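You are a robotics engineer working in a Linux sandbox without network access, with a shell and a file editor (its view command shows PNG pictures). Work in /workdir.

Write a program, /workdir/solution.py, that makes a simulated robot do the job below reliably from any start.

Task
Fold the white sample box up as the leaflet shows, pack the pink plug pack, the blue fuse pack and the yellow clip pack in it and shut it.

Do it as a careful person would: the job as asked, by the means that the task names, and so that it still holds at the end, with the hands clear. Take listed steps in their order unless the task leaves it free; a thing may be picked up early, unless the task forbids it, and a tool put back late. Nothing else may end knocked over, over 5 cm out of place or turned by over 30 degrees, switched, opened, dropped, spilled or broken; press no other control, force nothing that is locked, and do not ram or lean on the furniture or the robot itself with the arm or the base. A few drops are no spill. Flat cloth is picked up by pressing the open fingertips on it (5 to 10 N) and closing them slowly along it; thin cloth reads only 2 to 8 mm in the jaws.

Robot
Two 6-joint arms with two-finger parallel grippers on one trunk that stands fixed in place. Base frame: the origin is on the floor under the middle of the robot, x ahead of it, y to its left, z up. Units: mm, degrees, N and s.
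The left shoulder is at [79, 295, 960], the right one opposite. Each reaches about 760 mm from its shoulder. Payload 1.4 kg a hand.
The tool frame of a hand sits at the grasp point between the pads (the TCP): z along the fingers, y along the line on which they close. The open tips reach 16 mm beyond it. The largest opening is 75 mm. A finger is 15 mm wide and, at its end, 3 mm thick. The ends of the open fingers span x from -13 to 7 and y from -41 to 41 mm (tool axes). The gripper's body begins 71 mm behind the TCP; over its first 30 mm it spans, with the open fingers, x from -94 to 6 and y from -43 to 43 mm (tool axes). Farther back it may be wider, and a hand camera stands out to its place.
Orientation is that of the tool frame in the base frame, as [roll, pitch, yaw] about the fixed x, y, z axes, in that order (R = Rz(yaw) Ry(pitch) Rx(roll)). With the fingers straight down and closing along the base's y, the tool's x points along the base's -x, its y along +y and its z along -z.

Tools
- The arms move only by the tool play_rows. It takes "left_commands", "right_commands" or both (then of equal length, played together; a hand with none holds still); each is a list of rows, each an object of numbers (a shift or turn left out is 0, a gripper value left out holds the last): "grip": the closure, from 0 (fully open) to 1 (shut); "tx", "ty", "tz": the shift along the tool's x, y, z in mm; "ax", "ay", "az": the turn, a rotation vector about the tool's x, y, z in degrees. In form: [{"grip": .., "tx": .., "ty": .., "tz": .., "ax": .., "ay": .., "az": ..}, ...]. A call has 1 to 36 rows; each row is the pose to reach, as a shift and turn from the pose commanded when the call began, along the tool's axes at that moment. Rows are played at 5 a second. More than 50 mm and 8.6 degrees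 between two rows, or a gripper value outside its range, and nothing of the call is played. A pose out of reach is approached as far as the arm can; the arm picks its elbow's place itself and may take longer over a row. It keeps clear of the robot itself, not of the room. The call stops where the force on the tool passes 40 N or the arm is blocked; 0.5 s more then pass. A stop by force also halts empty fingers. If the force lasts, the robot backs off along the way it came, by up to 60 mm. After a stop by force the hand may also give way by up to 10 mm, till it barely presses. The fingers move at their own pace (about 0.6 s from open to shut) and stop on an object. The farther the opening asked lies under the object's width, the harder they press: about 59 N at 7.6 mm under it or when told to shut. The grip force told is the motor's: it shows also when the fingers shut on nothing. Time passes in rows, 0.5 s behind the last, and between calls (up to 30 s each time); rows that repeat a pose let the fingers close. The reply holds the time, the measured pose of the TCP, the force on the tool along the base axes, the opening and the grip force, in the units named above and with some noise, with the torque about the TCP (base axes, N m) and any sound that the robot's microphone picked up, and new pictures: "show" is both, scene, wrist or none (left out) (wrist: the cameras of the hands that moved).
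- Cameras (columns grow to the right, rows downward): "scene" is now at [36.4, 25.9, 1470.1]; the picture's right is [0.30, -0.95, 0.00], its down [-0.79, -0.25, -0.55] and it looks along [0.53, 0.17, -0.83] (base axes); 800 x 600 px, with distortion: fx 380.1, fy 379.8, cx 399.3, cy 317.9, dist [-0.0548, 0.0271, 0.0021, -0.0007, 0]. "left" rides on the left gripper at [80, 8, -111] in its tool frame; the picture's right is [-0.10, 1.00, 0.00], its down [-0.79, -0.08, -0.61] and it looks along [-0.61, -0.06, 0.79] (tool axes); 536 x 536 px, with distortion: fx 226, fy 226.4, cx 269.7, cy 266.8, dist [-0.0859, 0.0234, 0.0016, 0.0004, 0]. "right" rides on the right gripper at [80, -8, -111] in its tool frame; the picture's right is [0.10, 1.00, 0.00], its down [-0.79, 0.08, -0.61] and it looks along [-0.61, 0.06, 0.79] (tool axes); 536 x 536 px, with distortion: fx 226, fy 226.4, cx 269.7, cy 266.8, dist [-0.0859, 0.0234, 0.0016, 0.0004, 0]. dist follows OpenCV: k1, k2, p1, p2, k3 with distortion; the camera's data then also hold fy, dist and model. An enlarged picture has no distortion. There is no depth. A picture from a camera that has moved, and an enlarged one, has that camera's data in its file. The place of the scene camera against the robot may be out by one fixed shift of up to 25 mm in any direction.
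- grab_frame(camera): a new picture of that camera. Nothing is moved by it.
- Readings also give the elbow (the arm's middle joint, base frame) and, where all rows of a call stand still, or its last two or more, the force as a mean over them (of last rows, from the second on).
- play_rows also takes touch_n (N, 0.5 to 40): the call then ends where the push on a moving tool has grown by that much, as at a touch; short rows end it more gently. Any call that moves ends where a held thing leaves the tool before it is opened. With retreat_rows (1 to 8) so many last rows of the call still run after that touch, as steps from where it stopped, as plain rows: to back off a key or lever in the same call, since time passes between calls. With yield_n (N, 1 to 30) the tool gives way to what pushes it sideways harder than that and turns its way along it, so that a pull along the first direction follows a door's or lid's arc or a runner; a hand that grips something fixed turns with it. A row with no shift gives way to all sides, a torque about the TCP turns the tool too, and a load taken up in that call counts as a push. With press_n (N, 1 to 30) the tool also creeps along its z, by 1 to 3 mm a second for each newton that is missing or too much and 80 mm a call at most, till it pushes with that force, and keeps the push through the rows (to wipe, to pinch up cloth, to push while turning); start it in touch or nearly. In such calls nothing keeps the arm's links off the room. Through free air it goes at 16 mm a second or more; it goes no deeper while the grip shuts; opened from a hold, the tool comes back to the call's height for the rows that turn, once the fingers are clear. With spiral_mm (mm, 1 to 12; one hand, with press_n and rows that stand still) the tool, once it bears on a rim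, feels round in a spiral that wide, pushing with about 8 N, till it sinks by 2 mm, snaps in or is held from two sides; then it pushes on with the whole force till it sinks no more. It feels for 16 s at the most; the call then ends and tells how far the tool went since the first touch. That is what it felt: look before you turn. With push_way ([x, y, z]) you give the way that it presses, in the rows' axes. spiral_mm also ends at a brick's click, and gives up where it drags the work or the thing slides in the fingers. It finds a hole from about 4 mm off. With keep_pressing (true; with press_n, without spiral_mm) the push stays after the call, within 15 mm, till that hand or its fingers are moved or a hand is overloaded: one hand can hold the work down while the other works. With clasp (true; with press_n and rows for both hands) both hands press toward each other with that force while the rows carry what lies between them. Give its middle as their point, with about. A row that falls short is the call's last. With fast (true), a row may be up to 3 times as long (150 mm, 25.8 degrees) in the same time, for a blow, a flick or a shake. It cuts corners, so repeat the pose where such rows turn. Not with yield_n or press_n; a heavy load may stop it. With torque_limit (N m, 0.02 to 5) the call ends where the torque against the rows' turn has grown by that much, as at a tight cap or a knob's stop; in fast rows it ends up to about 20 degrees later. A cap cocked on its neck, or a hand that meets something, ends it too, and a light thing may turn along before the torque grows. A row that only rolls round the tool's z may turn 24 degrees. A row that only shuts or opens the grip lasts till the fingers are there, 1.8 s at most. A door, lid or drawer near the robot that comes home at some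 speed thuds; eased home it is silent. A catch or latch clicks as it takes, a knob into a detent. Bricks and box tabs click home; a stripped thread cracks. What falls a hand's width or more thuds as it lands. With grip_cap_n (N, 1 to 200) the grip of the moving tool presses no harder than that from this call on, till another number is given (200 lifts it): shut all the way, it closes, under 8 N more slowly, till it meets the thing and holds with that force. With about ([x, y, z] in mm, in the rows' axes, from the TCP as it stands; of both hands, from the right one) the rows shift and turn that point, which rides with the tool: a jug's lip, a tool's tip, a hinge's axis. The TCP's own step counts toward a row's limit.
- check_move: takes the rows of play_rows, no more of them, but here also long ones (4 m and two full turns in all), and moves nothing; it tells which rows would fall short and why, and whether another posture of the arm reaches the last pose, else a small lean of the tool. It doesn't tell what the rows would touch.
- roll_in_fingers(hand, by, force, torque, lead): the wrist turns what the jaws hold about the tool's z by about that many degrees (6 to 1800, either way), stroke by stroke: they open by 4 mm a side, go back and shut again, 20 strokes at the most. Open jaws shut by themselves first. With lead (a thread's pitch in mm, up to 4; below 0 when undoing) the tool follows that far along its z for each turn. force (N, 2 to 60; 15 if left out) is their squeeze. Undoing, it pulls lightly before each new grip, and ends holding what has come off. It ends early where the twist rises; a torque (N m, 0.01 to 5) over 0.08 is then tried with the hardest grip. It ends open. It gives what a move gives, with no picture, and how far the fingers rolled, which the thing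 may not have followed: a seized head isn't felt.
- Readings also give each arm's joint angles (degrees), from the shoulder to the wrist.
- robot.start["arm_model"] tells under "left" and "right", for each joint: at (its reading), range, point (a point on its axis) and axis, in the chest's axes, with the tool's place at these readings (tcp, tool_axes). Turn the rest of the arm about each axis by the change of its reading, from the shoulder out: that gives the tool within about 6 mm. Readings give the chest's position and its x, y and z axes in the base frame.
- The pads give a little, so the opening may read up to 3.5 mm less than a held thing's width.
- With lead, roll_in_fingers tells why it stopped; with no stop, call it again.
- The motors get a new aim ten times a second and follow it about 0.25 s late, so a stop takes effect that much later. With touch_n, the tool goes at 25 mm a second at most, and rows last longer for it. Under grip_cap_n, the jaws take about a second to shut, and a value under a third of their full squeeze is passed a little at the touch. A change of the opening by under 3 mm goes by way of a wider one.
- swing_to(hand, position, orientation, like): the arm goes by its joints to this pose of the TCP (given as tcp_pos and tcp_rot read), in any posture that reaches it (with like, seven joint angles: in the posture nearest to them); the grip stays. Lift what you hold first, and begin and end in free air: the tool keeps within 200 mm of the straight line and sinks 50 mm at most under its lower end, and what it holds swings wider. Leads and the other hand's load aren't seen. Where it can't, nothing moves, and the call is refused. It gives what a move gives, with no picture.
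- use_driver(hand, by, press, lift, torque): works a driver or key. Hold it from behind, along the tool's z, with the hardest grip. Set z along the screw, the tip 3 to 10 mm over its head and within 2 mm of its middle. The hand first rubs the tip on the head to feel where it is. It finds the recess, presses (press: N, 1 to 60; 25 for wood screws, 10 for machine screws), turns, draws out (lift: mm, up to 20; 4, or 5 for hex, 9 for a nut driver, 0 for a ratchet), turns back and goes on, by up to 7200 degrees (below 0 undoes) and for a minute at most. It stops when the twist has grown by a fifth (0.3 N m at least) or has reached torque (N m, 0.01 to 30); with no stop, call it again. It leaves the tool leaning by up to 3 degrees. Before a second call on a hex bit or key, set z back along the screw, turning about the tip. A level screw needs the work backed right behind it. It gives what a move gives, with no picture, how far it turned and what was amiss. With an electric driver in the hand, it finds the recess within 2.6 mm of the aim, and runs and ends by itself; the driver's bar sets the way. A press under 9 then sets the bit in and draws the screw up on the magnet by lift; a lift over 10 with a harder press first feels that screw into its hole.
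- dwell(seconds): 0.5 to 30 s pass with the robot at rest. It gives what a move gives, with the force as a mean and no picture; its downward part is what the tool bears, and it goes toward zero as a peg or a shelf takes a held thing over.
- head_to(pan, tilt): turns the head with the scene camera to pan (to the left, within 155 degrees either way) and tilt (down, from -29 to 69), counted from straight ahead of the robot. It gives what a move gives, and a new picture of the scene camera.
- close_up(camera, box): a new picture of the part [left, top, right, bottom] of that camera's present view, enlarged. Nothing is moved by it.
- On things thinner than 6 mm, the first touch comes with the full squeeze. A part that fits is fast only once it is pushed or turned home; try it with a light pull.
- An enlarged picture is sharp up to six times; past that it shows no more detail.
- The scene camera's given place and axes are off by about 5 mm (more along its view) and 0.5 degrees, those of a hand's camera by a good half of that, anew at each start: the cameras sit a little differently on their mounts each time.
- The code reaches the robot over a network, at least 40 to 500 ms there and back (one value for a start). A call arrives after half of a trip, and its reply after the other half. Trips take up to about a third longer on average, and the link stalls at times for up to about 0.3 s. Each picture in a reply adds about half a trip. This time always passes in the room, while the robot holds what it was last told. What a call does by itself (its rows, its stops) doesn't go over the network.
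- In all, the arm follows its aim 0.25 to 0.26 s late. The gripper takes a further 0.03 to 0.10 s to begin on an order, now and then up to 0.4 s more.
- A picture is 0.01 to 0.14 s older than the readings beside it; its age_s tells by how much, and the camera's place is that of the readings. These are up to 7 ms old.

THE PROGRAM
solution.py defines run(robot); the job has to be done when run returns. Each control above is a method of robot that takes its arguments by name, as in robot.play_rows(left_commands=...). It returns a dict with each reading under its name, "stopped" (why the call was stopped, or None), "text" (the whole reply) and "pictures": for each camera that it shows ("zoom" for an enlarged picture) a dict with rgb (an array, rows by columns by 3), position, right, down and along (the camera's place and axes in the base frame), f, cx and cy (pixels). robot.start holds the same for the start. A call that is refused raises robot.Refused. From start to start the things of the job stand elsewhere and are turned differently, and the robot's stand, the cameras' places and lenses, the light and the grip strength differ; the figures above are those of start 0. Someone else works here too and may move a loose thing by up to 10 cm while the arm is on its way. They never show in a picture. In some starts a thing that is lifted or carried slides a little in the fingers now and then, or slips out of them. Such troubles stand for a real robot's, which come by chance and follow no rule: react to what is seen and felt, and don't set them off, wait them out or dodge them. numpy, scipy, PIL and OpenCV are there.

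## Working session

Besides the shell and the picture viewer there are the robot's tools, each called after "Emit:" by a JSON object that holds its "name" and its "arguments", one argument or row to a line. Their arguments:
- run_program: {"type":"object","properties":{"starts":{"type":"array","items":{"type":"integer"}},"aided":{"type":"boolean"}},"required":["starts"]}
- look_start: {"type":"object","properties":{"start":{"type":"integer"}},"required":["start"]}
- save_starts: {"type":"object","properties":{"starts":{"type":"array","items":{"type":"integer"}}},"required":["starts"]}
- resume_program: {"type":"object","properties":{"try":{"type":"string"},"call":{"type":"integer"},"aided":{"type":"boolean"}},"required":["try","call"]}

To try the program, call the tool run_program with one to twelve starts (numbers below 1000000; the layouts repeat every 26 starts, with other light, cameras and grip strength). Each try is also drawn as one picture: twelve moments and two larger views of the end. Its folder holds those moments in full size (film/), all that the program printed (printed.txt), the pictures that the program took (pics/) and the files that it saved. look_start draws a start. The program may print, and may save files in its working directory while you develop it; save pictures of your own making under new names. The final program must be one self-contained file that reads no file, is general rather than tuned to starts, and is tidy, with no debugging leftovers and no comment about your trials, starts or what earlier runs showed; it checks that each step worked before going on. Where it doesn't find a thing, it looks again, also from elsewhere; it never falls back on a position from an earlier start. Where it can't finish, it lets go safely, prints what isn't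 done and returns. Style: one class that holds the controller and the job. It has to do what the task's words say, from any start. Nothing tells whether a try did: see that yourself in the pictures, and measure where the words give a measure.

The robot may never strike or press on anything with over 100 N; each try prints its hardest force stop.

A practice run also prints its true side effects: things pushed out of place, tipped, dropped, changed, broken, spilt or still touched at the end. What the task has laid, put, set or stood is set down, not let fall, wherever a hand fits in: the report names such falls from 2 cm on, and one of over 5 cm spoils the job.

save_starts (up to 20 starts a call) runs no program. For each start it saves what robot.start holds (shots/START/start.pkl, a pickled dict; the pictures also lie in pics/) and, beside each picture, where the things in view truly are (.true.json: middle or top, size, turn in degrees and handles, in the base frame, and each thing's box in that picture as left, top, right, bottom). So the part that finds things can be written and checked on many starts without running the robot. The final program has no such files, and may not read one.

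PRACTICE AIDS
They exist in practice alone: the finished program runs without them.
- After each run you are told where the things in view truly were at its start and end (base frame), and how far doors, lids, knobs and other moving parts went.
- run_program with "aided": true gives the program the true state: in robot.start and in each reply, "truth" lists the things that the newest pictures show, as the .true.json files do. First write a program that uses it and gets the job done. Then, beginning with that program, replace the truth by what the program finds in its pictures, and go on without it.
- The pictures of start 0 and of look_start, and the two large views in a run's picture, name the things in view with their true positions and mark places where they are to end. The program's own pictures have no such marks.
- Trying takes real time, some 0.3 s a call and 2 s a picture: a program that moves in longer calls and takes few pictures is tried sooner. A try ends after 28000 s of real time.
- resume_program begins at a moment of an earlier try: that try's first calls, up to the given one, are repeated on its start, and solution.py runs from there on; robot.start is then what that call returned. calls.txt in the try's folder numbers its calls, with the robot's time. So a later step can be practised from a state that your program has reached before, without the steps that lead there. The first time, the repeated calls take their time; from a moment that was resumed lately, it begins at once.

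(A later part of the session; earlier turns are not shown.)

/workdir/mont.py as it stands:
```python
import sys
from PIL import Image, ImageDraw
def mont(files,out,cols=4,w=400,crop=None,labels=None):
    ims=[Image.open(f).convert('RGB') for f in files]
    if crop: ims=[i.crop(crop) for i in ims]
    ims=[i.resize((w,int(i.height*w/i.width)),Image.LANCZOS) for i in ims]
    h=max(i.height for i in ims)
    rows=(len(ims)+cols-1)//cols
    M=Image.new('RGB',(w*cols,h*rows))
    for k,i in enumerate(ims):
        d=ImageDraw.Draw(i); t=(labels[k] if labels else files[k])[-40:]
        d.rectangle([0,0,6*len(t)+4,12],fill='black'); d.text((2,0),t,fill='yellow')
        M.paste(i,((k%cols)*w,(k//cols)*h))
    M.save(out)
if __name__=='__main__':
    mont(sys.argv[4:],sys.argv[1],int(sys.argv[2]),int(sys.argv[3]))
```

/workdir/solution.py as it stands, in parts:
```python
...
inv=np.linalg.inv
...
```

```bash
cd /workdir; mkdir -p src; cat > src/00_head.py <<'E'
"""Fold the white sample box, pack the three packs in it and shut it.

Frames: "base" is the robot's; "table" lies in the table top where the flat blank was first seen; "box" rides
on the underside of the box's floor, with y toward the lid and z up. Units are mm, degrees and N.
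"""
import cv2
import numpy as np
from numpy.linalg import inv, norm
from scipy.ndimage import map_coordinates
from scipy.optimize import least_squares
from scipy.spatial.transform import Rotation

HANDS = ("left", "right")

# The arm's links, and its joints' ranges from the shoulder to the wrist.
SHOULDER_OUT, UPPER_ARM, FOREARM, ELBOW_BEND, WRIST_LINK = 20.0, 264.0, 252.2, 13.76, 74.0
WRIST_TO_TCP = np.array([44.0, 0.0, 166.3])
JOINT_LOW = np.array([-140.0, -88.0, 16.0, -88.0, -88.0, -118.0])
JOINT_HIGH = np.array([140.0, 118.0, 175.0, 88.0, 88.0, 118.0])
DOWN = np.diag([-1.0, 1.0, -1.0])
FULL_OPENING = 75.0

# The blank: each panel's parent, a point on its crease, the crease's axis, and its outline when flat.
CARD = 3.0
PANELS = {
    "floor": (None, (0, 0), (1, 0), [(-71.5, -61.5), (71.5, -61.5), (71.5, 61.5), (-71.5, 61.5)]),
    "front": ("floor", (0, -61.5), (-1, 0), [(-72.8, -61.5), (-72.8, -104.6), (72.8, -104.6), (72.8, -61.5)]),
    "rim": ("front", (0, -104.6), (-1, 0), [(-68.7, -104.6), (-68.7, -111.3), (68.7, -111.3), (68.7, -104.6)]),
    "inner": ("rim", (0, -111.3), (-1, 0),
              [(-68.7, -111.3), (-66, -151.1), (-56.7, -151.1), (-54.7, -154), (-23.7, -154), (-21.7, -151.1),
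               (21.7, -151.1), (23.7, -154), (54.7, -154), (56.7, -151.1), (66, -151.1), (68.7, -111.3)]),
    "back": ("floor", (0, 61.5), (1, 0), [(71.5, 61.5), (71.5, 104.7), (-71.5, 104.7), (-71.5, 61.5)]),
    "lid": ("back", (0, 104.7), (1, 0), [(67, 104.7), (67, 217.6), (-67, 217.6), (-67, 104.7)]),
    "flap": ("lid", (0, 217.6), (1, 0), [(62.3, 217.6), (50.7, 252), (-50.7, 252), (-62.3, 217.6)]),
}
for _side, _s in (("far", 1), ("near", -1)):
    for _name, _parent, _point, _axis, _outline in (
            ("side", "floor", (71.5, 0), (0, -1), [(71.5, -58.2), (114.5, -58.2), (114.5, 58.2), (71.5, 58.2)]),
            ("front ear", _side + " side", (94, -58.2), (-1, 0),
             [(75.6, -58.2), (75.6, -113), (103, -113), (112.6, -93), (112.6, -58.2)]),
            ("back ear", _side + " side", (94, 58.2), (1, 0),
             [(112.6, 58.2), (112.6, 88), (103, 108.4), (75.6, 108.4), (75.6, 58.2)]),
            ("wing", "lid", (67, 161), (0, -1),
             [(67, 111), (74, 112.7), (80, 116.8), (87, 123.7), (94, 134.7), (102, 149), (102, 197.2), (67, 210.2)])):
        PANELS[_side + " " + _name] = (_parent, (_s * _point[0], _point[1]), (_axis[0], _s * _axis[1]),
                                       [(_s * x, y) for x, y in _outline][::_s])
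SLOTS = [[(x, -56.5), (x, -52), (x + 37, -52), (x + 37, -56.5)] for x in (-57.5, 20.5)]


class Stuck(Exception):
    """A step that could not be done."""


def turn(axes, angles):
    return Rotation.from_euler(axes, angles, degrees=True).as_matrix()


def pose(position=(0, 0, 0), rotation=np.eye(3)):
    position, rotation = np.asarray(position, float), np.asarray(rotation, float)
    matrix = np.zeros(np.broadcast_shapes(position.shape[:-1], rotation.shape[:-2]) + (4, 4))
    matrix[..., :3, :3], matrix[..., :3, 3], matrix[..., 3, 3] = rotation, position, 1.0
    return matrix


def from_step(step):
    """The pose of a shift and a rotation vector."""
    step = np.array(step, float)
    return pose(step[..., :3], Rotation.from_rotvec(step[..., 3:], degrees=True).as_matrix())


def to_step(matrix):
    return np.concatenate([matrix[..., :3, 3], Rotation.from_matrix(matrix[..., :3, :3]).as_rotvec(degrees=True)], -1)


def apply(matrix, points):
    return np.asarray(points, float) @ matrix[:3, :3].T + matrix[:3, 3]


def unit(vectors):
    vectors = np.asarray(vectors, float)
    return vectors / np.maximum(norm(vectors, axis=-1, keepdims=True), 1e-9)


class BoxJob:
    """The controller and the job."""

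    def __init__(self, robot):
        self.robot = robot
        self.reading = robot.start
        chest = np.array(robot.start["chest position"])
        self.shoulder = {h: chest + [*robot.start["arm_model"][h]["point"][0][:2], 0.0] for h in HANDS}
        self.command = {h: self.read_pose(h) for h in HANDS}
        self.opening = {h: FULL_OPENING for h in HANDS}
        self.joint_error = {h: np.zeros(6) for h in HANDS}
        self.arm_base = {h: pose() for h in HANDS}
        self.mount = {h: inv(self.read_pose(h)) @ self.camera_pose(robot.start["pictures"][h]) for h in HANDS}
        self.mount_error = {h: np.zeros(6) for h in HANDS}
        self.sightings = {h: [] for h in HANDS}
        self.tip_rays = {}
        self.scene = robot.start["pictures"]["scene"]
        self.scene_base = pose()
        self.table = pose()
        self.box = pose()
        self.angle = dict.fromkeys(PANELS, 0.0)

E
cat > src/10_arm.py <<'E'
    # ---------------------------------------------------------------- the arms

    def read_pose(self, hand):
        return pose(self.reading[hand + "_tcp_pos"], turn("xyz", self.reading[hand + "_tcp_rot"]))

    def forward(self, hand, joints):
        """The tool's pose in the base frame at these joint angles."""
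        q = np.radians(joints)
        upper, fore, wrist = q[..., 1], q[..., 1] + q[..., 2] - np.radians(ELBOW_BEND), q[..., 1:4].sum(-1)
        out = SHOULDER_OUT + UPPER_ARM * np.sin(upper) + FOREARM * np.sin(fore) + WRIST_LINK * np.sin(wrist)
        up = UPPER_ARM * np.cos(upper) + FOREARM * np.cos(fore) + WRIST_LINK * np.cos(wrist)
        rotation = (Rotation.from_euler("ZYX", np.stack([q[..., 0], wrist, q[..., 4]], -1))
                    * Rotation.from_rotvec(q[..., 5:] * [0, 0, 1])).as_matrix()
        centre = self.shoulder[hand] + np.stack([out * np.cos(q[..., 0]), out * np.sin(q[..., 0]), up], -1)
        return pose(centre + rotation @ WRIST_TO_TCP, rotation)

    def inverse(self, hand, poses):
        """The joint angles for poses in the base frame; out of reach, the elbow leaves its range."""
        x, z = poses[..., :3, 0], poses[..., :3, 2]
        centre = poses[..., :3, 3] - poses[..., :3, :3] @ WRIST_TO_TCP - self.shoulder[hand]
        swing = np.arctan2(centre[..., 1], centre[..., 0])
        radial = np.stack([np.cos(swing), np.sin(swing), 0 * swing], -1)
        across = np.cross([0, 0, 1], radial)
        wrist = np.arctan2((z * radial).sum(-1), z[..., 2]) % (2 * np.pi)
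        lean = -np.arcsin(np.clip((z * across).sum(-1), -1, 1))
        unrolled = unit(np.cross(across, z))
        roll = np.arctan2((np.cross(unrolled, x) * z).sum(-1), (unrolled * x).sum(-1))
        out = (centre * radial).sum(-1) - SHOULDER_OUT - WRIST_LINK * np.sin(wrist)
        up = centre[..., 2] - WRIST_LINK * np.cos(wrist)
        bend = np.arccos(np.clip((out ** 2 + up ** 2 - UPPER_ARM ** 2 - FOREARM ** 2) / (2 * UPPER_ARM * FOREARM), -1, 1))
        upper = np.arctan2(out, up) - np.arctan2(FOREARM * np.sin(bend), UPPER_ARM + FOREARM * np.cos(bend))
        elbow = bend + np.radians(ELBOW_BEND)
        return np.degrees(np.stack([swing, upper, elbow, wrist - upper - elbow, lean, roll], -1))

    def true_pose(self, hand, read):
        """Where the tool truly is in the table frame when the motors read this pose."""
        return self.arm_base[hand] @ self.forward(hand, self.inverse(hand, read) + self.joint_error[hand])

    def joints_for(self, hand, poses):
        return self.inverse(hand, inv(self.arm_base[hand]) @ poses) - self.joint_error[hand]

    def joint_room(self, hand, poses):
        """How many degrees the tightest joint has left at poses in the table frame."""
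        joints = self.joints_for(hand, poses)
        return np.minimum(joints - JOINT_LOW, JOINT_HIGH - joints).min(-1)

    def where(self, hand):
        return self.true_pose(hand, self.read_pose(hand))

    def aim(self, hand):
        return self.true_pose(hand, self.command[hand])

    def force(self, hand):
        """The force on the tool along the box's axes."""
        force = self.reading.get(hand + "_mean force") or self.reading[hand + "_wrist_force"]
        return (self.table @ self.box)[:3, :3].T @ force

    @staticmethod
    def spread(start, poses, step, angle=7.0):
        """Poses along straight lines through the given ones, at most a row apart."""
        rows = []
        for goal in poses:
            whole = to_step(inv(start) @ goal)
            count = max(1, int(np.ceil(max(norm(whole[:3]) / step, norm(whole[3:]) / angle) - 0.05)))
            rows += list(start @ from_step(np.outer(np.arange(1, count + 1) / count, whole)))
            start = goal
        return rows

    def play(self, paths, step=30.0, opening=None, rest=0, **options):
        """Lead the hands through poses in the table frame; True if the call was not stopped."""
        opening = opening or {}
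        rows = {h: self.spread(self.aim(h), poses, step) or [self.aim(h)] for h, poses in paths.items()}
        count = max(map(len, rows.values())) + rest
        for hand, poses in rows.items():
            joints = self.joints_for(hand, np.array(poses + poses[-1:] * (count - len(poses))))
            rows[hand] = self.forward(hand, np.clip(joints, JOINT_LOW + 0.5, JOINT_HIGH - 0.5))
        self.opening.update(opening)
        for first in range(0, count, 36):
            commands = {}
            for hand, poses in rows.items():
                steps = to_step(inv(self.command[hand]) @ poses[first:first + 36])
                grip = {"grip": 1 - opening[hand] / FULL_OPENING} if hand in opening else {}
                commands[hand + "_commands"] = [dict(zip(("tx", "ty", "tz", "ax", "ay", "az"), s.tolist()), **grip)
                                                for s in steps]
            self.reading = self.robot.play_rows(**commands, **options)
            for hand, poses in rows.items():
                cut_short = self.reading["stopped"] or hand + " hand out of reach" in self.reading["text"]
                self.command[hand] = self.read_pose(hand) if cut_short else poses[first:first + 36][-1]
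            if self.reading["stopped"]:
                return False
        return True

    def move(self, hand, poses, step=30.0, opening=None, rest=0, **options):
        """Lead one hand through poses in the box frame."""
        return self.play({hand: [self.box @ p for p in poses]}, step,
                         None if opening is None else {hand: opening}, rest, **options)

    def swing(self, hand, goal):
        """Go by the joints to a pose in the base frame."""
        angles = Rotation.from_matrix(goal[:3, :3]).as_euler("xyz", degrees=True)
        self.reading = self.robot.swing_to(hand=hand, position=goal[:3, 3].tolist(), orientation=angles.tolist())
        self.command[hand] = self.read_pose(hand) if self.reading["stopped"] else goal

E
cat > src/20_see.py <<'E'
    # ---------------------------------------------------------------- the cameras

    @staticmethod
    def camera_pose(picture):
        axes = np.array([picture["right"], picture["down"], picture["along"]], float).T
        return pose(picture["position"], Rotation.from_matrix(axes).as_matrix())

    @staticmethod
    def project(picture, camera, points):
        local = (np.asarray(points, float) - camera[:3, 3]) @ camera[:3, :3]
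        depth = np.maximum(local[..., 2], 0.35 * norm(local, axis=-1))
        x, y = local[..., 0] / depth, local[..., 1] / depth
        if picture.get("dist") is not None:
            k1, k2, p1, p2, k3 = picture["dist"]
            r2 = x * x + y * y
            k = 1 + r2 * (k1 + r2 * (k2 + r2 * k3))
            x, y = x * k + 2 * p1 * x * y + p2 * (r2 + 2 * x * x), y * k + p1 * (r2 + 2 * y * y) + 2 * p2 * x * y
        return np.stack([picture["f"] * x + picture["cx"], picture.get("fy", picture["f"]) * y + picture["cy"]], -1)

    @staticmethod
    def whiteness(picture, blur):
        return cv2.GaussianBlur(np.asarray(picture["rgb"]).min(2).astype(np.float32), (0, 0), blur)

    @staticmethod
    def sample(image, pixels):
        return map_coordinates(image, [pixels[..., 1], pixels[..., 0]], order=1, mode="nearest")

    def top_view(self, picture, camera, image, xs, ys, height):
        """The image as seen from straight above on a level plane: rows along y, columns along x."""
        x, y = np.meshgrid(xs, ys)
        pixels = self.project(picture, camera, np.stack([x, y, np.full(x.shape, height)], -1)).astype(np.float32)
        return cv2.remap(image, pixels[..., 0], pixels[..., 1], cv2.INTER_LINEAR)

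    def enlarge(self, points):
        """An enlarged scene picture that holds these points of the table frame, and its camera in that frame."""
        pixels = self.project(self.scene, self.scene_base @ self.camera_pose(self.scene), points)
        size = np.array(self.scene["rgb"].shape[1::-1])
        half = size * np.clip((np.ptp(pixels, axis=0) / size).max() * 0.55, 1 / 12, 0.5)
        middle = np.clip((pixels.min(0) + pixels.max(0)) / 2, half, size - half)
        reply = self.robot.close_up(camera="scene", box=[int(v) for v in (*(middle - half), *(middle + half))])
        picture = reply["pictures"]["zoom"]
        return picture, self.scene_base @ self.camera_pose(picture)

    def hand_view(self, hand):
        """A picture of a hand's camera, and that camera in the table frame."""
        picture = self.robot.grab_frame(camera=hand)["pictures"][hand]
        read = self.camera_pose(picture) @ inv(self.mount[hand])
        return picture, self.true_pose(hand, read) @ self.mount[hand] @ from_step(self.mount_error[hand])

    # ---------------------------------------------------------------- finding the flat blank

    @staticmethod
    def blank_mask(xs, ys, yaw=0.0):
        """Which cells of a grid the flat blank covers."""
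        mask = np.zeros((len(ys), len(xs)), np.uint8)
        for _, _, _, outline in PANELS.values():
            corners = (np.array(outline) @ turn("z", yaw)[:2, :2].T - [xs[0], ys[0]]) / (xs[1] - xs[0])
            cv2.fillPoly(mask, [np.round(corners * 16).astype(np.int32)], 1, shift=4)
        return mask

    @staticmethod
    def rim_points(outline, spacing):
        """Points along an outline, and their outward normals."""
        corners = np.c_[outline, np.zeros(len(outline))]
        points, normals = [], []
        for a, b in zip(corners, np.roll(corners, -1, 0)):
            count = int(norm(b - a) / spacing)
            points += [a + (b - a) * (k + 0.5) / count for k in range(count)]
            normals += [np.cross(unit(b - a), [0, 0, 1])] * count
        return np.array(points), np.array(normals)

    def blank_edges(self):
        """The cut edges of the flat blank."""
        grid = np.arange(-300, 300, 0.5)
        mask = self.blank_mask(grid, grid)
        points, normals = map(np.vstack, zip(*[self.rim_points(p[3], 4.0) for p in PANELS.values()]))
        beyond = np.round((points + 1.5 * normals + 300) * 2).astype(int)
        cut = mask[beyond[:, 1], beyond[:, 0]] == 0
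        return map(np.vstack, zip((points[cut], normals[cut]), *[self.rim_points(slot, 4.0) for slot in SLOTS]))

    def search_blank(self, picture):
        """The blank's rough pose in the base frame, and how well its shape matches there."""
        camera, image = self.camera_pose(picture), self.whiteness(picture, 1.0)
        xs, ys, grid = np.arange(0, 1000, 6.0), np.arange(-700, 800, 6.0), np.arange(-282, 283, 6.0)
        heights = np.arange(600, 901, 30.0)
        views = [self.top_view(picture, camera, image, xs, ys, z) for z in heights]
        best = (0.0, None)
        for yaw in range(-60, 61, 4):
            inside = self.blank_mask(grid, grid, yaw)
            around = cv2.dilate(inside, np.ones((7, 7), np.uint8)) - inside
            rim = inside - cv2.erode(inside, np.ones((7, 7), np.uint8))
            kernel = (inside / inside.sum() + rim / rim.sum() - 2 * around / around.sum()).astype(np.float32) / 2
            for z, view in zip(heights, views):
                _, score, _, (col, row) = cv2.minMaxLoc(cv2.filter2D(view, -1, kernel, borderType=cv2.BORDER_REPLICATE))
                if score > best[0]:
                    best = (score, pose([xs[col], ys[row], z - CARD], turn("z", yaw)))
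        return best

    def fit_blank(self, picture, camera, slack, on_hand=False):
        """The camera's pose against the flat blank, from a guess; also the share of its edges that were found."""
        points, normals = self.blank_edges()
        size = np.array(picture["rgb"].shape[1::-1])

        def outline(guess, every=1):
            at, out = points[::every].copy(), normals[::every]
            at[:, 2] = np.where(((guess[:3, 3] - at) * out).sum(1) > 0, 0.0, CARD)
            pixels = self.project(picture, guess, at)
            along = unit(self.project(picture, guess, at + np.cross([0, 0, 0.5], out)) - pixels)
            seen = ((pixels > 6) & (pixels < size - 6)).all(1)
            if on_hand:
                seen &= ~self.behind_own_hand(picture, pixels)
            return at[seen], pixels[seen], along[seen, ::-1] * [-1, 1]

        def contrast(guess):
            _, pixels, out = outline(guess, 3)
            return np.clip(self.sample(soft, pixels - 5 * out) - self.sample(soft, pixels + 5 * out), -20, 80).sum()

        soft, sharp = self.whiteness(picture, 3.0), self.whiteness(picture, 0.7)
        tries = np.linspace(-slack, slack, 13)
        camera = max((camera @ from_step([0, 0, 0, x, y, z]) for x in tries for y in tries for z in (-3, 0, 3)),
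                     key=contrast)
        for reach in (14, 10, 6, 3, 3):
            at, pixels, out = outline(camera)
            offsets = np.arange(-reach, reach + 0.01, 0.25)
            line = pixels[:, None] + out[:, None] * offsets[:, None]
            fall = self.sample(sharp, line - out[:, None]) - self.sample(sharp, line + out[:, None])
            pick = (fall * np.exp(-(offsets / max(1.7 * reach, 12)) ** 2)).argmax(1)
            found = (fall.max(1) > 15) & (pick > 0) & (pick < len(offsets) - 1)
            if found.sum() < 40:
                return camera, 0.0
            edge = line[found, pick[found]]
            fit = least_squares(lambda s: ((self.project(picture, camera @ from_step(s), at[found]) - edge)
                                           * out[found]).sum(1), np.zeros(6), loss="cauchy", f_scale=reach / 6)
            camera = camera @ from_step(fit.x)
        return camera, (abs(fit.fun) < 1.5).sum() / len(at)

    @staticmethod
    def behind_own_hand(picture, pixels):
        """Which pixels of a hand's camera its own gripper may cover."""
        x, y = abs(pixels[..., 0] - picture["cx"]) / picture["f"], (pixels[..., 1] - picture["cy"]) / picture["f"]
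        return (y > -0.19) & (x < 0.52 + y)

    def find_blank(self):
        """Find the flat blank with the scene camera and lay the table frame on it."""
        for pan, tilt in ((8, 58), (35, 58), (-25, 58), (8, 42)):
            self.reading = self.robot.head_to(pan=pan, tilt=tilt)
            self.scene = self.reading["pictures"]["scene"]
            score, guess = self.search_blank(self.scene)
            if score < 15:
                continue
            self.scene_base = inv(guess)
            picture, camera = self.enlarge([(x, y, 0) for x in (-125, 125) for y in (-165, 260)])
            camera, share = self.fit_blank(picture, camera, 1.2)
            if share > 0.6:
                self.scene_base = camera @ inv(self.camera_pose(picture))
                seen = inv(self.scene_base)
                self.table = pose(seen[:3, 3], turn("z", np.degrees(np.arctan2(seen[1, 0], seen[0, 0]))))
                self.arm_base = {h: inv(self.table) for h in HANDS}
                return
        raise Stuck("the flat box was not found")

    # ---------------------------------------------------------------- learning where the hands truly are

    def sight_fingertips(self, hand):
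        """Note the rays from a hand's camera to its open fingertips, seen against the white card."""
        view = self.robot.start["pictures"][hand]
        half = self.reading[hand + "_gripper_width"] / 2 + 1.4
        tips = np.array([[6.5, -half, 15.5], [6.5, half, 15.5]])
        middle = self.project(view, self.mount[hand], tips).mean(0)
        reply = self.robot.close_up(camera=hand, box=[int(v) for v in (*(middle - 85), *(middle + 85))])
        picture = reply["pictures"]["zoom"]
        image, rays = self.whiteness(picture, 0.7), []
        for u, v in self.project(picture, self.mount[hand], tips):
            cols, rows = np.arange(u - 40, u + 40, 0.25), np.arange(v - 40, v + 50, 0.25)
            patch = self.sample(image, np.stack(np.meshgrid(cols, rows), -1))
            dark, light = np.percentile(patch, (3, 70))
            _, labels, stats, _ = cv2.connectedComponentsWithStats((patch < (dark + light) / 2).astype(np.uint8))
            finger = 1 + stats[1:, cv2.CC_STAT_AREA].argmax()
            top = stats[finger, cv2.CC_STAT_TOP]
            across = cols[labels[min(top + 32, len(rows) - 1)] == finger]
            if top == 0 or light - dark < 40 or not 32 <= len(across) <= 100:
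                return False
            rays.append([(across.mean() - picture["cx"]) / picture["f"], (rows[top] - picture["cy"]) / picture["f"]])
        self.tip_rays[hand] = tips, np.array(rays)
        return True

    def fit_arm(self, hand):
        """Fit the errors of an arm's joints, base and camera mount to all its sightings of the blank."""
        reads, cameras = map(np.array, zip(*self.sightings[hand]))
        joints = self.inverse(hand, reads)
        usual = np.array([0.7, 0.7, 1, 4, 4, 4, 20, 20, 20, 0.6, 0.6, 1.2, 2.5, 2.5, 2.5, 0.3, 0.3, 0.3])
        shoulder = pose(self.shoulder[hand])

        def misfit(scaled):
            errors = scaled * usual
            self.joint_error[hand], self.mount_error[hand] = errors[:6], errors[12:]
            self.arm_base[hand] = inv(self.table) @ shoulder @ from_step(errors[6:12]) @ inv(shoulder)
            tool_in_camera = inv(self.mount[hand] @ from_step(errors[12:]))
            tools = self.arm_base[hand] @ self.forward(hand, joints + errors[:6])
            parts = [(to_step(inv(tools) @ cameras @ tool_in_camera) / [1, 1, 1, 0.3, 0.3, 0.3]).ravel(), scaled]
            if hand in self.tip_rays:
                tips = apply(tool_in_camera, self.tip_rays[hand][0])
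                parts.append((tips[:, :2] / tips[:, 2:] - self.tip_rays[hand][1]).ravel() / 0.001)
            return np.concatenate(parts)

        return misfit(least_squares(misfit, np.zeros(18), loss="soft_l1", f_scale=3.0).x)

E
cat > src/90_dev.py <<'E'
import pickle, base64, time
np.set_printoptions(precision=1,suppress=True,linewidth=200)
TN={'':'floor','front wall':'front','wall top':'rim','inner wall':'inner','back wall':'back','lid':'lid','lid flap':'flap'}
for a,b in (('left','near'),('right','far')):
    TN.update({a+' side':b+' side',a+' front ear':b+' front ear',a+' back ear':b+' back ear',a+' lid wing':b+' wing'})
def short(n): return ''.join(w[0] for w in n.split()).upper() if ' ' in n else n
class Spy:
    def __init__(s,r,n=0): s.r=r; s.n=n; s.start=r.start; s.Refused=r.Refused; s.truth={}; s.fresh={}; s.log=open('log.txt','w'); s.calls=[]
    def __getattr__(s,k):
        f=getattr(s.r,k)
        def g(**kw):
            s.n+=1
            r=f(**kw)
            for t in r.get('truth') or []:
                n=t['name']
                if n.startswith('white sample box') and n[17:] in TN: n=TN[n[17:]]
                s.truth[n]=t
            if r.get('truth'): s.fresh={TN.get(t['name'][17:]):t for t in r['truth'] if t['name'].startswith('white sample box')}
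            odd=[l for l in r['text'].split('\n') if not l.startswith(('left_','right_','clock','chest','head')) and 'joints allow' not in l and 'an f, cx' not in l]
            print(s.n,k,r.get('clock'),[ (np.array(r[h+'_wrist_force']).tolist(),r[h+'_gripper_width']) for h in HANDS if h+'_wrist_force' in r],odd,r.get('stopped') or '',file=s.log,flush=True)
            for c,p in (r.get('pictures') or {}).items(): p['call']=s.n
            return r
        return g
class Dev(BoxJob):
    def __init__(s,robot,state=None):
        if state:
            s.__dict__.update(pickle.loads(base64.b64decode(state))); s.robot=Spy(robot,s.ncall); s.reading=s.saved_reading
            s.scene['rgb']=np.zeros((600,800,3),np.uint8)
        else: super().__init__(Spy(robot))
    def state(s):
        d={k:v for k,v in s.__dict__.items() if k not in('robot','reading')}
        d['saved_reading']={k:v for k,v in s.reading.items() if k not in('pictures','truth')}; d['ncall']=s.robot.n
        d['scene']={k:v for k,v in s.scene.items() if k!='rgb'}
        return d
    def save(s,tag=''):
        s.reading=s.robot.dwell(seconds=0.5)
        pickle.dump(s.state(),open(f'state_{s.robot.n}.pkl','wb')); s.say('saved',s.robot.n,tag)
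    def say(s,*a): print('#',*a,file=s.robot.log,flush=True)
    def tr(s):
        f=s.robot.fresh
        o=' '.join(f"{short(n)}={t['now']:.0f}" for n,t in f.items() if n and 'now' in t and abs(t['now'])>0.5)
        if 'floor' in f: t=f['floor']; o+=f" | box {t['centre']} {t['yaw']} tilt {t.get('tilt')}"
        return o
    def st(s,tag,h,pt=(0,0,16),cam=None):
        if cam: s.robot.grab_frame(camera=cam)
        B=inv(s.box)
        s.say(s.robot.n,tag,h,'aim',apply(B@s.aim(h),pt),'at',apply(B@s.where(h),pt),'F',s.force(h),s.tr() if cam else '')
    def snap(s,tag,c=(0,40,0),r=170):
        p,_=s.enlarge(apply(s.box,np.array(c)+np.array([[r*.7,0,0],[-r*.7,0,0],[0,r,0],[0,-r,0]])))
        cv2.imwrite(f'snap_{s.robot.n:03d}_{tag}.jpg',p['rgb'][...,::-1])
E
cat > build.py <<'E'
import sys,glob,base64
parts=sorted(glob.glob('src/[0-8]*.py'))
src=''.join(open(p).read() for p in parts)
if len(sys.argv)>1:
    src+='\n'+open('src/90_dev.py').read()
    src+='\nSTATE=%r\n'%(base64.b64encode(open(sys.argv[2],'rb').read()).decode() if len(sys.argv)>2 else None)
    src+=open(sys.argv[1]).read()
else: src=src.rstrip()+'\n\n\ndef run(robot):\n    BoxJob(robot).run()\n'
compile(src,'solution.py','exec')
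open('solution.py','w').write(src)
open('core.py','w').write(''.join(open(p).read() for p in parts))
E
cat > exp/e3.py <<'E'
def tool(p,yaw=0,lx=0,ly=0,pt=(0,0,16)):
    # lx,ly: lean of the hand's body toward +x / +y of the box
    R=Rotation.from_rotvec([-ly,lx,0],degrees=True).as_matrix()@turn('z',yaw)@DOWN
    return pose(np.array(p)-R@pt,R)
def run(robot):
    j=Dev(robot); t0=time.time()
    for h,s in (('left',1),('right',-1)): j.swing(h,pose([230,s*430,1000],DOWN))
    j.find_blank(); j.say('table',j.table[:3,3],to_step(j.table)[5],time.time()-t0)
    for h,s in (('left',1),('right',-1)):
        sh=apply(inv(j.table),j.shoulder[h]); u=unit(sh[:2]); az=np.degrees(np.arctan2(-u[1],-u[0])); v=np.array([-u[1],u[0]])
        for k,(p,yaw,a,b) in enumerate([([0,20,110],0,25,0),([-20,0,45],0,25,0),([60,0,40],-40,30,0),([-60,0,40],40,15,20),([0,60*s,40],40,30,-20),([0,-60,40],-40,40,20),([0,0,40],0,40,0)]):
            l=a*u+b*v; P=tool(p,az+yaw,*l)
            j.move(h,[P],rest=1)
            pic,cam=j.hand_view(h); cam2,share=j.fit_blank(pic,cam,7 if k==0 else 2,True)
            if share>.6: j.sightings[h].append((j.camera_pose(pic)@inv(j.mount[h]),cam2))
            if k and h not in j.tip_rays: j.say('tips',j.sight_fingertips(h))
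            r=j.fit_arm(h)
            j.say(h,k,'room %.0f'%j.joint_room(h,P),'share %.2f'%share,'pred err',to_step(j.mount[h]@inv(cam)@cam2@inv(j.mount[h])),j.joint_error[h],j.mount_error[h],'%.0f'%(time.time()-t0))
        j.say(r[:42].reshape(-1,6).std(0),r[-4:])
        j.move(h,[tool([-60,s*220,150],az,*(20*u))],opening=0)
    j.save()
E
python3 build.py exp/e3.py
```

```text
(no output)
```

Emit:
{"name": "run_program", "arguments": {
  "starts": [7],
  "aided": true
}}

```text
start 7: the program ran to its end; ended at 60 s after 37 calls; force stops 0; side effects: none; picture: runs/005_start7/film.png
truly, at the start (base frame, mm): white sample box middle [458.0, 43.0, 751.0], turned -5.0 degrees; pink plug pack middle [357.0, -225.0, 759.0], turned -95.0 degrees; white sample box inside top [458.0, 44.0, 753.0], turned -5.0 degrees; blue fuse pack middle [452.0, -289.0, 759.0], turned 8.0 degrees; yellow clip pack middle [484.0, -187.0, 759.0], turned -68.0 degrees; blue trial plug middle [405.0, -365.0, 794.0], turned -90.0 degrees; white sample box left side middle [365.0, 50.0, 751.0], turned to -0.0 degrees (shut 90.0, open 0.0); white sample box left front ear middle [358.0, -35.0, 751.0], turned to -0.0 degrees (shut 90.0, open 0.0); red trial plug middle [405.0, -430.0, 794.0], turned -90.0 degrees; white sample box left back ear middle [372.0, 133.0, 751.0], turned to 0.0 degrees (shut 90.0, open 0.0); white sample box inner wall middle [447.0, -90.0, 751.0], turned to 0.0 degrees (shut 90.0, open 0.0); white twin adaptor middle [507.0, -400.0, 786.0], turned -90.0 degrees; white sample box front wall middle [451.0, -40.0, 751.0], turned to -0.0 degrees (shut 90.0, open 0.0); white sample box wall top middle [449.0, -65.0, 751.0], turned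 to -0.0 degrees (shut 90.0, open 0.0); white sample box back wall middle [465.0, 126.0, 751.0], turned to -0.0 degrees (shut 90.0, open 0.0); white sample box left lid wing middle [389.0, 213.0, 751.0], turned to 0.0 degrees (shut 90.0, open 0.0)
truly, at the end (base frame, mm): white sample box middle [458.0, 43.0, 751.0], turned -5.0 degrees; pink plug pack middle [357.0, -225.0, 759.0], turned -95.0 degrees; white sample box inside top [458.0, 44.0, 753.0], turned -5.0 degrees; blue fuse pack middle [452.0, -289.0, 759.0], turned 8.0 degrees; yellow clip pack middle [484.0, -187.0, 759.0], turned -68.0 degrees; white sample box left lid wing middle [389.0, 213.0, 751.0], turned to 0.0 degrees (shut 90.0, open 0.0); white sample box lid flap middle [478.0, 276.0, 751.0], turned to 0.0 degrees (shut 90.0, open 0.0); white sample box lid middle [472.0, 203.0, 751.0], turned to -0.0 degrees (shut 90.0, open 0.0); white sample box inner wall middle [447.0, -90.0, 751.0], turned to 0.0 degrees (shut 90.0, open 0.0); white sample box wall top middle [449.0, -65.0, 751.0], turned to -0.0 degrees (shut 90.0, open 0.0); white sample box left back ear middle [372.0, 133.0, 751.0], turned to 0.0 degrees (shut 90.0, open 0.0); white sample box left front ear middle [358.0, -35.0, 751.0], turned to -0.0 degrees (shut 90.0, open 0.0); blue trial plug middle [405.0, -365.0, 794.0], turned -90.0 degrees; white sample box back wall middle [465.0, 126.0, 751.0], turned to -0.0 degrees (shut 90.0, open 0.0); white sample box front wall middle [451.0, -40.0, 751.0], turned to -0.0 degrees (shut 90.0, open 0.0); white sample box right lid wing middle [554.0, 199.0, 751.0], turned to 0.0 degrees (shut 90.0, open 0.0)
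truly, parts that move: white sample box left side turns from 90 (shut) to 0 (open) degrees: -0 at the start, -0 to -0 on the way, -0 at the end; white sample box left front ear turns from 90 (shut) to 0 (open) degrees: -0 at the start, -0 to -0 on the way, -0 at the end; white sample box left back ear turns from 90 (shut) to 0 (open) degrees: 0 at the start, 0 to 0 on the way, 0 at the end; white sample box inner wall turns from 90 (shut) to 0 (open) degrees: 0 at the start, 0 to 0 on the way, 0 at the end; white sample box front wall turns from 90 (shut) to 0 (open) degrees: -0 at the start, -0 to -0 on the way, -0 at the end; white sample box wall top turns from 90 (shut) to 0 (open) degrees: -0 at the start, -0 to -0 on the way, -0 at the end; white sample box back wall turns from 90 (shut) to 0 (open) degrees: -0 at the start, -0 to -0 on the way, -0 at the end; white sample box left lid wing turns from 90 (shut) to 0 (open) degrees: 0 at the start, 0 to 0 on the way, 0 at the end
```

```bash
cd /workdir; cat > lg <<'E'
#!/bin/sh
d=${1:-$(ls -d /workdir/runs/* | tail -1)}; echo $d; grep -v '\[\] $' $d/log.txt | grep -v "grab_frame\|\[''\] $" | cut -c1-${W:-260}
E
chmod +x lg; ./lg
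```

```text
/workdir/runs/005_start7
# table [463.4  38.5 744.5] -4.531872148298759 10.33045220375061
# left 0 room 49 share 0.91 pred err [-2.4 -4.4  4.6  0.2 -3.1 -0.5] [-0.  -0.1 -0.1 -2.9  0.3 -0.6] [-0.1 -0.2 -0.1 -0.   0.  -0. ] 16
# tips True
# left 1 room 62 share 0.87 pred err [-0.1  0.5  0.4 -0.  -0.2 -0. ] [-0.  -0.1 -0.2 -2.8  0.5 -0.8] [ 1.  -0.7  0.6  0.   0.   0.2] 21
# left 2 room 64 share 0.91 pred err [-0.4 -0.3  0.2  0.4 -0.2  0.2] [-0.1 -0.1 -0.2 -2.6  0.4 -1. ] [ 0.9 -1.1  0.6 -0.1  0.   0.2] 24
# left 3 room 49 share 0.90 pred err [ 0.7  0.2  0.7 -0.2  0.7 -0.2] [ 0.  -0.1 -0.1 -2.7  1.  -0.6] [ 0.6 -0.8  0.7 -0.1  0.2  0.2] 30
# left 4 room 61 share 0.77 pred err [ 0.6 -1.1 -1.2  0.  -0.1  0. ] [ 0.1 -0.1  0.3 -3.   1.3 -0.5] [ 0.5 -0.9  0.6 -0.1  0.2  0.2] 34
# left 5 room 58 share 0.84 pred err [ 1.3 -0.   1.7 -0.1  0.4  0.1] [ 0.1 -0.1  0.4 -2.9  1.5 -0.5] [ 0.6 -0.9  0.6 -0.1  0.1  0.2] 39
# left 6 room 64 share 0.83 pred err [-0.4 -1.5 -0.5  0.   0.1  0.3] [ 0.1 -0.   0.5 -3.1  1.6 -0.4] [ 0.6 -0.9  0.7 -0.1  0.1  0.2] 44
# [0.5 0.6 0.4 0.4 0.5 0.4] [-0.1 -0.1  0.1  0.1]
# right 0 room 48 share 0.98 pred err [  8.2 -19.8  11.5   3.9   4.2  -2.1] [-0.   0.2  0.3  3.5  3.7 -2.1] [-0.1  0.   0.2  0.  -0.  -0. ] 53
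# tips True
# right 1 room 65 share 0.83 pred err [ 0.  -2.1  1.1  0.1  0.   0. ] [ 0.1  0.1  0.1  3.9  3.5 -1.5] [-4.7 -0.   1.4  0.  -0.2 -0.1] 57
# right 2 room 59 share 0.83 pred err [-0.8  3.7  0.7 -0.1  0.5 -0. ] [ 0.4 -0.1  0.2  4.5  3.9 -0.3] [-4.5  0.   1.3  0.  -0.2 -0.1] 61
# right 3 room 57 share 0.79 pred err [ 0.9 -1.5 -1.5 -0.1  0.2  0.3] [ 0.5 -0.   0.1  4.5  3.9  0.2] [-4.6 -0.2  1.2 -0.1 -0.2 -0.1] 66
# right 4 room 69 share 0.82 pred err [-0.6  1.1  0.5 -0.3  0.4 -0.1] [ 0.4 -0.1  0.1  4.8  3.8 -0.1] [-4.9 -0.2  1.2 -0.1 -0.1 -0.1] 70
# right 5 room 55 share 0.86 pred err [ 0.7  1.5  0.4 -0.4 -0.2 -0.2] [ 0.4 -0.1  0.4  4.8  3.6 -0.2] [-5.  -0.2  1.2 -0.1 -0.  -0.1] 77
# right 6 room 71 share 0.79 pred err [-0.4  0.  -0.6  0.1 -0.1  0.1] [ 0.4 -0.1  0.3  4.7  3.7 -0.2] [-5.  -0.2  1.3 -0.1 -0.1 -0.1] 81
# [0.4 0.7 0.6 0.5 0.4 0.3] [ 0.2  0.2 -0.4 -0. ]
# saved 37 
```

```bash
cd /workdir; cat >> src/90_dev.py <<'E'
def tool(p,yaw=0,lx=0,ly=0,pt=(0,0,16)):
    R=Rotation.from_rotvec([-ly,lx,0],degrees=True).as_matrix()@turn('z',yaw)@DOWN
    return pose(np.array(p)-R@pt,R)
def at(p,R,pt): return pose(np.array(p)-R@pt,R)
E
cat > exp/e4.py <<'E'
def run(robot):
    j=Dev(robot,STATE)
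    pt=(6,0,16)
    R=turn('x',-35)@turn('z',-60)@DOWN
    j.move('left',[at([0,40,40],R,pt),at([0,40,12],R,pt)],opening=0)
    for z in (8,6,4,2,0,-3,-6,-10,-15):
        j.move('left',[at([0,40,z],R,pt)],step=3,rest=2); j.st('press','left',pt)
    R=turn('y',-25)@turn('x',20)@turn('z',90)@DOWN
    w=40; pt=(6,w/2,16)
    j.move('right',[at([-124,-30,40],R,pt),at([-124,-30,10],R,pt)],opening=w)
    for z in (6,4,2,0,-2,-4):
        j.move('right',[at([-124,-30,z],R,pt)],step=3,rest=2); j.st('down','right',pt)
    j.save('down')
    for x in (-120,-116,-113,-110,-107,-104,-100):
        j.move('right',[at([x,-30,-2],R,pt)],step=2,rest=2); j.st('push','right',pt,'right')
    j.robot.close_up(camera='right',box=[200,170,340,310])
    j.save('pushed')
    for z in (2,6,10,15,20):
        j.move('right',[at([x,-30,z],R,pt)],step=2,rest=2); j.st('lift','right',pt,'right')
    j.robot.close_up(camera='right',box=[200,170,340,310])
    j.snap('a')
E
python3 build.py exp/e4.py runs/005_start7/state_37.pkl
```

```text
(no output)
```

Emit:
{"name": "resume_program", "arguments": {
  "try": "runs/005_start7",
  "call": 37,
  "aided": true
}}

```text
start 7: the program ran to its end; ended at 109 s after 46 calls; force stops 0; side effects: sample box is still touched; picture: runs/006_start7/film.png
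truly, at the start (base frame, mm): white sample box middle [458.0, 43.0, 751.0], turned -5.0 degrees; pink plug pack middle [357.0, -225.0, 759.0], turned -95.0 degrees; white sample box inside top [458.0, 44.0, 753.0], turned -5.0 degrees; blue fuse pack middle [452.0, -289.0, 759.0], turned 8.0 degrees; yellow clip pack middle [484.0, -187.0, 759.0], turned -68.0 degrees; blue trial plug middle [405.0, -365.0, 794.0], turned -90.0 degrees; white sample box left side middle [365.0, 50.0, 751.0], turned to -0.0 degrees (shut 90.0, open 0.0); white sample box left front ear middle [358.0, -35.0, 751.0], turned to -0.0 degrees (shut 90.0, open 0.0); red trial plug middle [405.0, -430.0, 794.0], turned -90.0 degrees; white sample box left back ear middle [372.0, 133.0, 751.0], turned to 0.0 degrees (shut 90.0, open 0.0); white sample box inner wall middle [447.0, -90.0, 751.0], turned to 0.0 degrees (shut 90.0, open 0.0); white twin adaptor middle [507.0, -400.0, 786.0], turned -90.0 degrees; white sample box front wall middle [451.0, -40.0, 751.0], turned to -0.0 degrees (shut 90.0, open 0.0); white sample box wall top middle [449.0, -65.0, 751.0], turned to -0.0 degrees (shut 90.0, open 0.0); white sample box back wall middle [465.0, 126.0, 751.0], turned to -0.0 degrees (shut 90.0, open 0.0); white sample box left lid wing middle [389.0, 213.0, 751.0], turned to 0.0 degrees (shut 90.0, open 0.0)
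truly, at the end (base frame, mm): white sample box middle [463.0, 40.0, 751.0], turned -3.0 degrees; pink plug pack middle [357.0, -225.0, 759.0], turned -95.0 degrees; white sample box inside top [463.0, 42.0, 753.0], turned -3.0 degrees; blue fuse pack middle [452.0, -289.0, 759.0], turned 8.0 degrees; yellow clip pack middle [484.0, -187.0, 759.0], turned -68.0 degrees; white sample box back wall middle [468.0, 123.0, 751.0], turned to 0.0 degrees (shut 90.0, open 0.0); white sample box left side middle [370.0, 45.0, 752.0], turned to 0.1 degrees (shut 90.0, open 0.0); white sample box left front ear middle [366.0, -40.0, 752.0], turned to -0.0 degrees (shut 90.0, open 0.0); white sample box right back ear middle [560.0, 118.0, 752.0], turned to 0.0 degrees (shut 90.0, open 0.0); white sample box right side middle [556.0, 35.0, 752.0], turned to 0.0 degrees (shut 90.0, open 0.0); white sample box left back ear middle [375.0, 128.0, 752.0], turned to 0.0 degrees (shut 90.0, open 0.0); white sample box lid middle [472.0, 201.0, 751.0], turned to -0.0 degrees (shut 90.0, open 0.0); white sample box front wall middle [459.0, -43.0, 752.0], turned to 0.0 degrees (shut 90.0, open 0.0); white sample box wall top middle [457.0, -68.0, 752.0], turned to -0.0 degrees (shut 90.0, open 0.0); white sample box right lid wing middle [555.0, 199.0, 752.0], turned to 0.0 degrees (shut 90.0, open 0.0); white sample box left lid wing middle [389.0, 209.0, 751.0], turned to 0.0 degrees (shut 90.0, open 0.0)
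truly, parts that move: white sample box left side turns from 90 (shut) to 0 (open) degrees: -0 at the start, -0 to 0.1 on the way, 0.1 at the end; white sample box left front ear turns from 90 (shut) to 0 (open) degrees: -0 at the start, -0 to -0 on the way, -0 at the end; white sample box left back ear turns from 90 (shut) to 0 (open) degrees: 0 at the start, 0 to 0 on the way, 0 at the end; white sample box inner wall turns from 90 (shut) to 0 (open) degrees: 0 at the start, 0 to 0 on the way, 0 at the end; white sample box front wall turns from 90 (shut) to 0 (open) degrees: -0 at the start, -0 to -0 on the way, 0 at the end; white sample box wall top turns from 90 (shut) to 0 (open) degrees: -0 at the start, -0 to -0 on the way, -0 at the end; white sample box back wall turns from 90 (shut) to 0 (open) degrees: -0 at the start, -0 to -0 on the way, 0 at the end; white sample box left lid wing turns from 90 (shut) to 0 (open) degrees: 0 at the start, 0 to 0 on the way, 0 at the end
```

```bash
cd /workdir; ./lg; d=$(ls -d runs/* | tail -1); rm pics/m.png; python3 mont.py pics/m.png 3 536 $d/pics/*zoom.png; tail -2 $d/calls.txt
```

```text
/workdir/runs/006_start7
# 39 press left aim [-0. 40.  8.] at [ 2.5 41.6 11.5] F [-0.1  0.3  0.3] 
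# 40 press left aim [ 0. 40.  6.] at [ 2.2 41.5  8.9] F [-0.1 -0.1  0.1] 
# 41 press left aim [-0. 40.  4.] at [ 1.8 41.6  6.8] F [-0.1  0.2  0.5] 
# 42 press left aim [-0. 40.  2.] at [ 1.1 42.1  4.9] F [-1.1  0.3  0.4] 
# 43 press left aim [-0. 40. -0.] at [ 1.1 41.9  4.6] F [-1.   0.5  1.1] 
# 44 press left aim [-0. 40. -3.] at [ 1.1 41.9  4.4] F [-0.8  0.9  2.5] 
# 45 press left aim [ 0. 40. -6.] at [ 1.1 42.   4.4] F [-0.3  1.1  4.2] 
# 46 press left aim [  0.  40. -10.] at [ 1.  41.8  4.4] F [-0.4  1.7  5.7] 
# 47 press left aim [  0.  40. -15.] at [ 0.9 41.7  4.2] F [-0.9  1.9  7.2] 
# 49 down right aim [-124.  -30.    6.] at [-125.2  -27.4    9.5] F [ 0.2 -0.2  0.5] 
# 50 down right aim [-124.  -30.    4.] at [-124.5  -27.3    6.2] F [-0.4 -0.5  0.7] 
# 51 down right aim [-124.  -30.    2.] at [-124.4  -27.3    4.8] F [0.5 0.2 0.7] 
# 52 down right aim [-124.  -30.   -0.] at [-124.7  -28.6    2.4] F [-0.2 -0.1  1. ] 
# 53 down right aim [-124.  -30.   -2.] at [-124.5  -29.2    0.7] F [ 0.1 -0.   0.7] 
# 54 down right aim [-124.  -30.   -4.] at [-124.4  -29.4    0.1] F [-1.1 -1.   2.4] 
# saved 55 down
# 57 push right aim [-120.  -30.   -2.] at [-121.7  -29.5    1.1] F [-0.1 -0.4  0.2]  | box [458.0, 42.0, 751.0] -5.0 tilt 0
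# 59 push right aim [-116.  -30.   -2.] at [-117.3  -29.5    0.4] F [-1.2 -1.2  0.9]  | box [458.0, 42.0, 751.0] -5.0 tilt 0
# 61 push right aim [-113.  -30.   -2.] at [-114.5  -30.     0.4] F [-0.5 -1.   0.2]  | box [458.0, 42.0, 751.0] -5.0 tilt 0
# 63 push right aim [-110.  -30.   -2.] at [-113.2  -29.6    0.3] F [-1.5 -0.9  1. ]  | box [458.0, 42.0, 751.0] -5.0 tilt 0
# 65 push right aim [-107.  -30.   -2.] at [-112.8  -28.7    0.2] F [-2.3 -0.8  2.1]  | box [458.0, 42.0, 751.0] -5.0 tilt 0
# 67 push right aim [-104.  -30.   -2.] at [-110.5  -27.9    0.3] F [-2.3 -1.3  1.5]  | box [460.0, 41.0, 751.0] -4.0 tilt 0
# 69 push right aim [-100.  -30.   -2.] at [-106.9  -27.1    0.1] F [-2.1 -1.1  1.2]  | box [463.0, 40.0, 751.0] -3.0 tilt 0
# saved 71 pushed
# 73 lift right aim [-100.  -30.    2.] at [-106.7  -27.6    0.5] F [-1.2  0.1 -0. ]  | box [463.0, 40.0, 751.0] -3.0 tilt 0
# 75 lift right aim [-100.  -30.    6.] at [-106.8  -30.8    1.1] F [-0.3  0.4 -0.7]  | box [463.0, 40.0, 751.0] -3.0 tilt 0
# 77 lift right aim [-100.  -30.   10.] at [-104.1  -30.7    6.6] F [-0.3 -0.4 -0.4]  | box [463.0, 40.0, 751.0] -3.0 tilt 0
# 79 lift right aim [-100.  -30.   15.] at [-102.5  -32.5   11.1] F [ 0.6  0.7 -0.7]  | box [463.0, 40.0, 751.0] -3.0 tilt 0
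# 81 lift right aim [-100.  -30.   20.] at [-102.2  -31.9   16.2] F [ 0.4  0.7 -0.5]  | box [463.0, 40.0, 751.0] -3.0 tilt 0
82 108.7 s close_up
83 108.9 s close_up
```

View /workdir/pics/m.png

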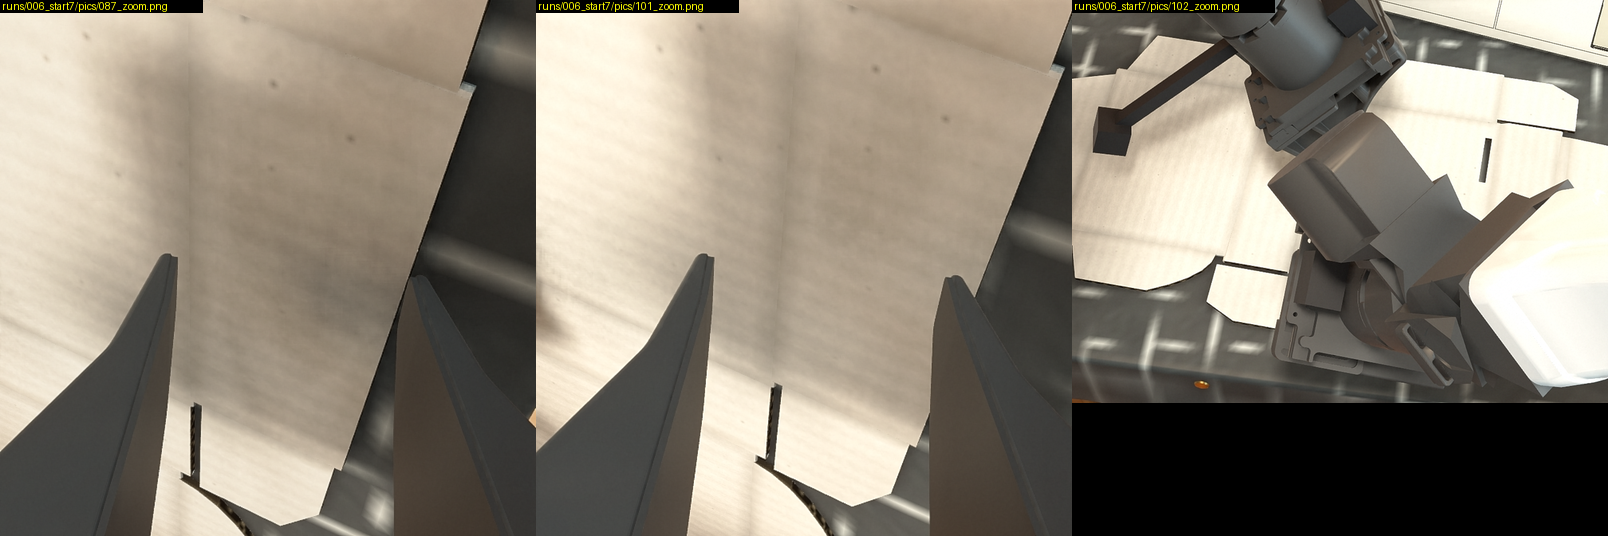

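```bash
cd /workdir; cat > exp/e5.py <<'E'
def run(robot):
    j=Dev(robot,STATE)
    pt=(6,0,16)
    R=turn('x',-40)@turn('z',-90)@DOWN
    j.move('left',[at([0,40,40],R,pt),at([0,40,8],R,pt)],opening=75)
    j.move('left',[at([0,40,-35],R,pt)],step=6,rest=2); j.st('press','left',pt)
    j.save('held')
    for lean,ly,dz in ((55,0,-12),(35,0,-8),(10,0,-6)):
        R=turn('y',-lean)@turn('x',ly+15)@turn('z',90)@DOWN
        w=60; pt=(6,w/2,16); y=-20
        j.say('room',j.joint_room('right',at([-124,y,0],R,pt)))
        j.move('right',[at([-124,y,50],R,pt),at([-124,y,10],R,pt)],opening=w)
        j.move('right',[at([-124,y,dz],R,pt)],step=3,rest=2); j.st('down','right',pt)
        for x in (-108,-100,-92):
            j.move('right',[at([x,y,dz],R,pt)],step=3,rest=2); j.st('push','right',pt,'right')
        j.robot.close_up(camera='right',box=[250,180,380,310])
        for z in (0,5,10,15,25):
            j.move('right',[at([x,y,z],R,pt)],step=3,rest=2); j.st('lift','right',pt,'right')
        j.robot.close_up(camera='right',box=[250,180,380,310])
        j.move('right',[at([-135,y,25],R,pt)],step=10,rest=2); j.st('off','right',pt,'right')
        if j.robot.truth['near side']['now']>3: break
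    j.save()
E
python3 build.py exp/e5.py runs/005_start7/state_37.pkl
```

```text
(no output)
```

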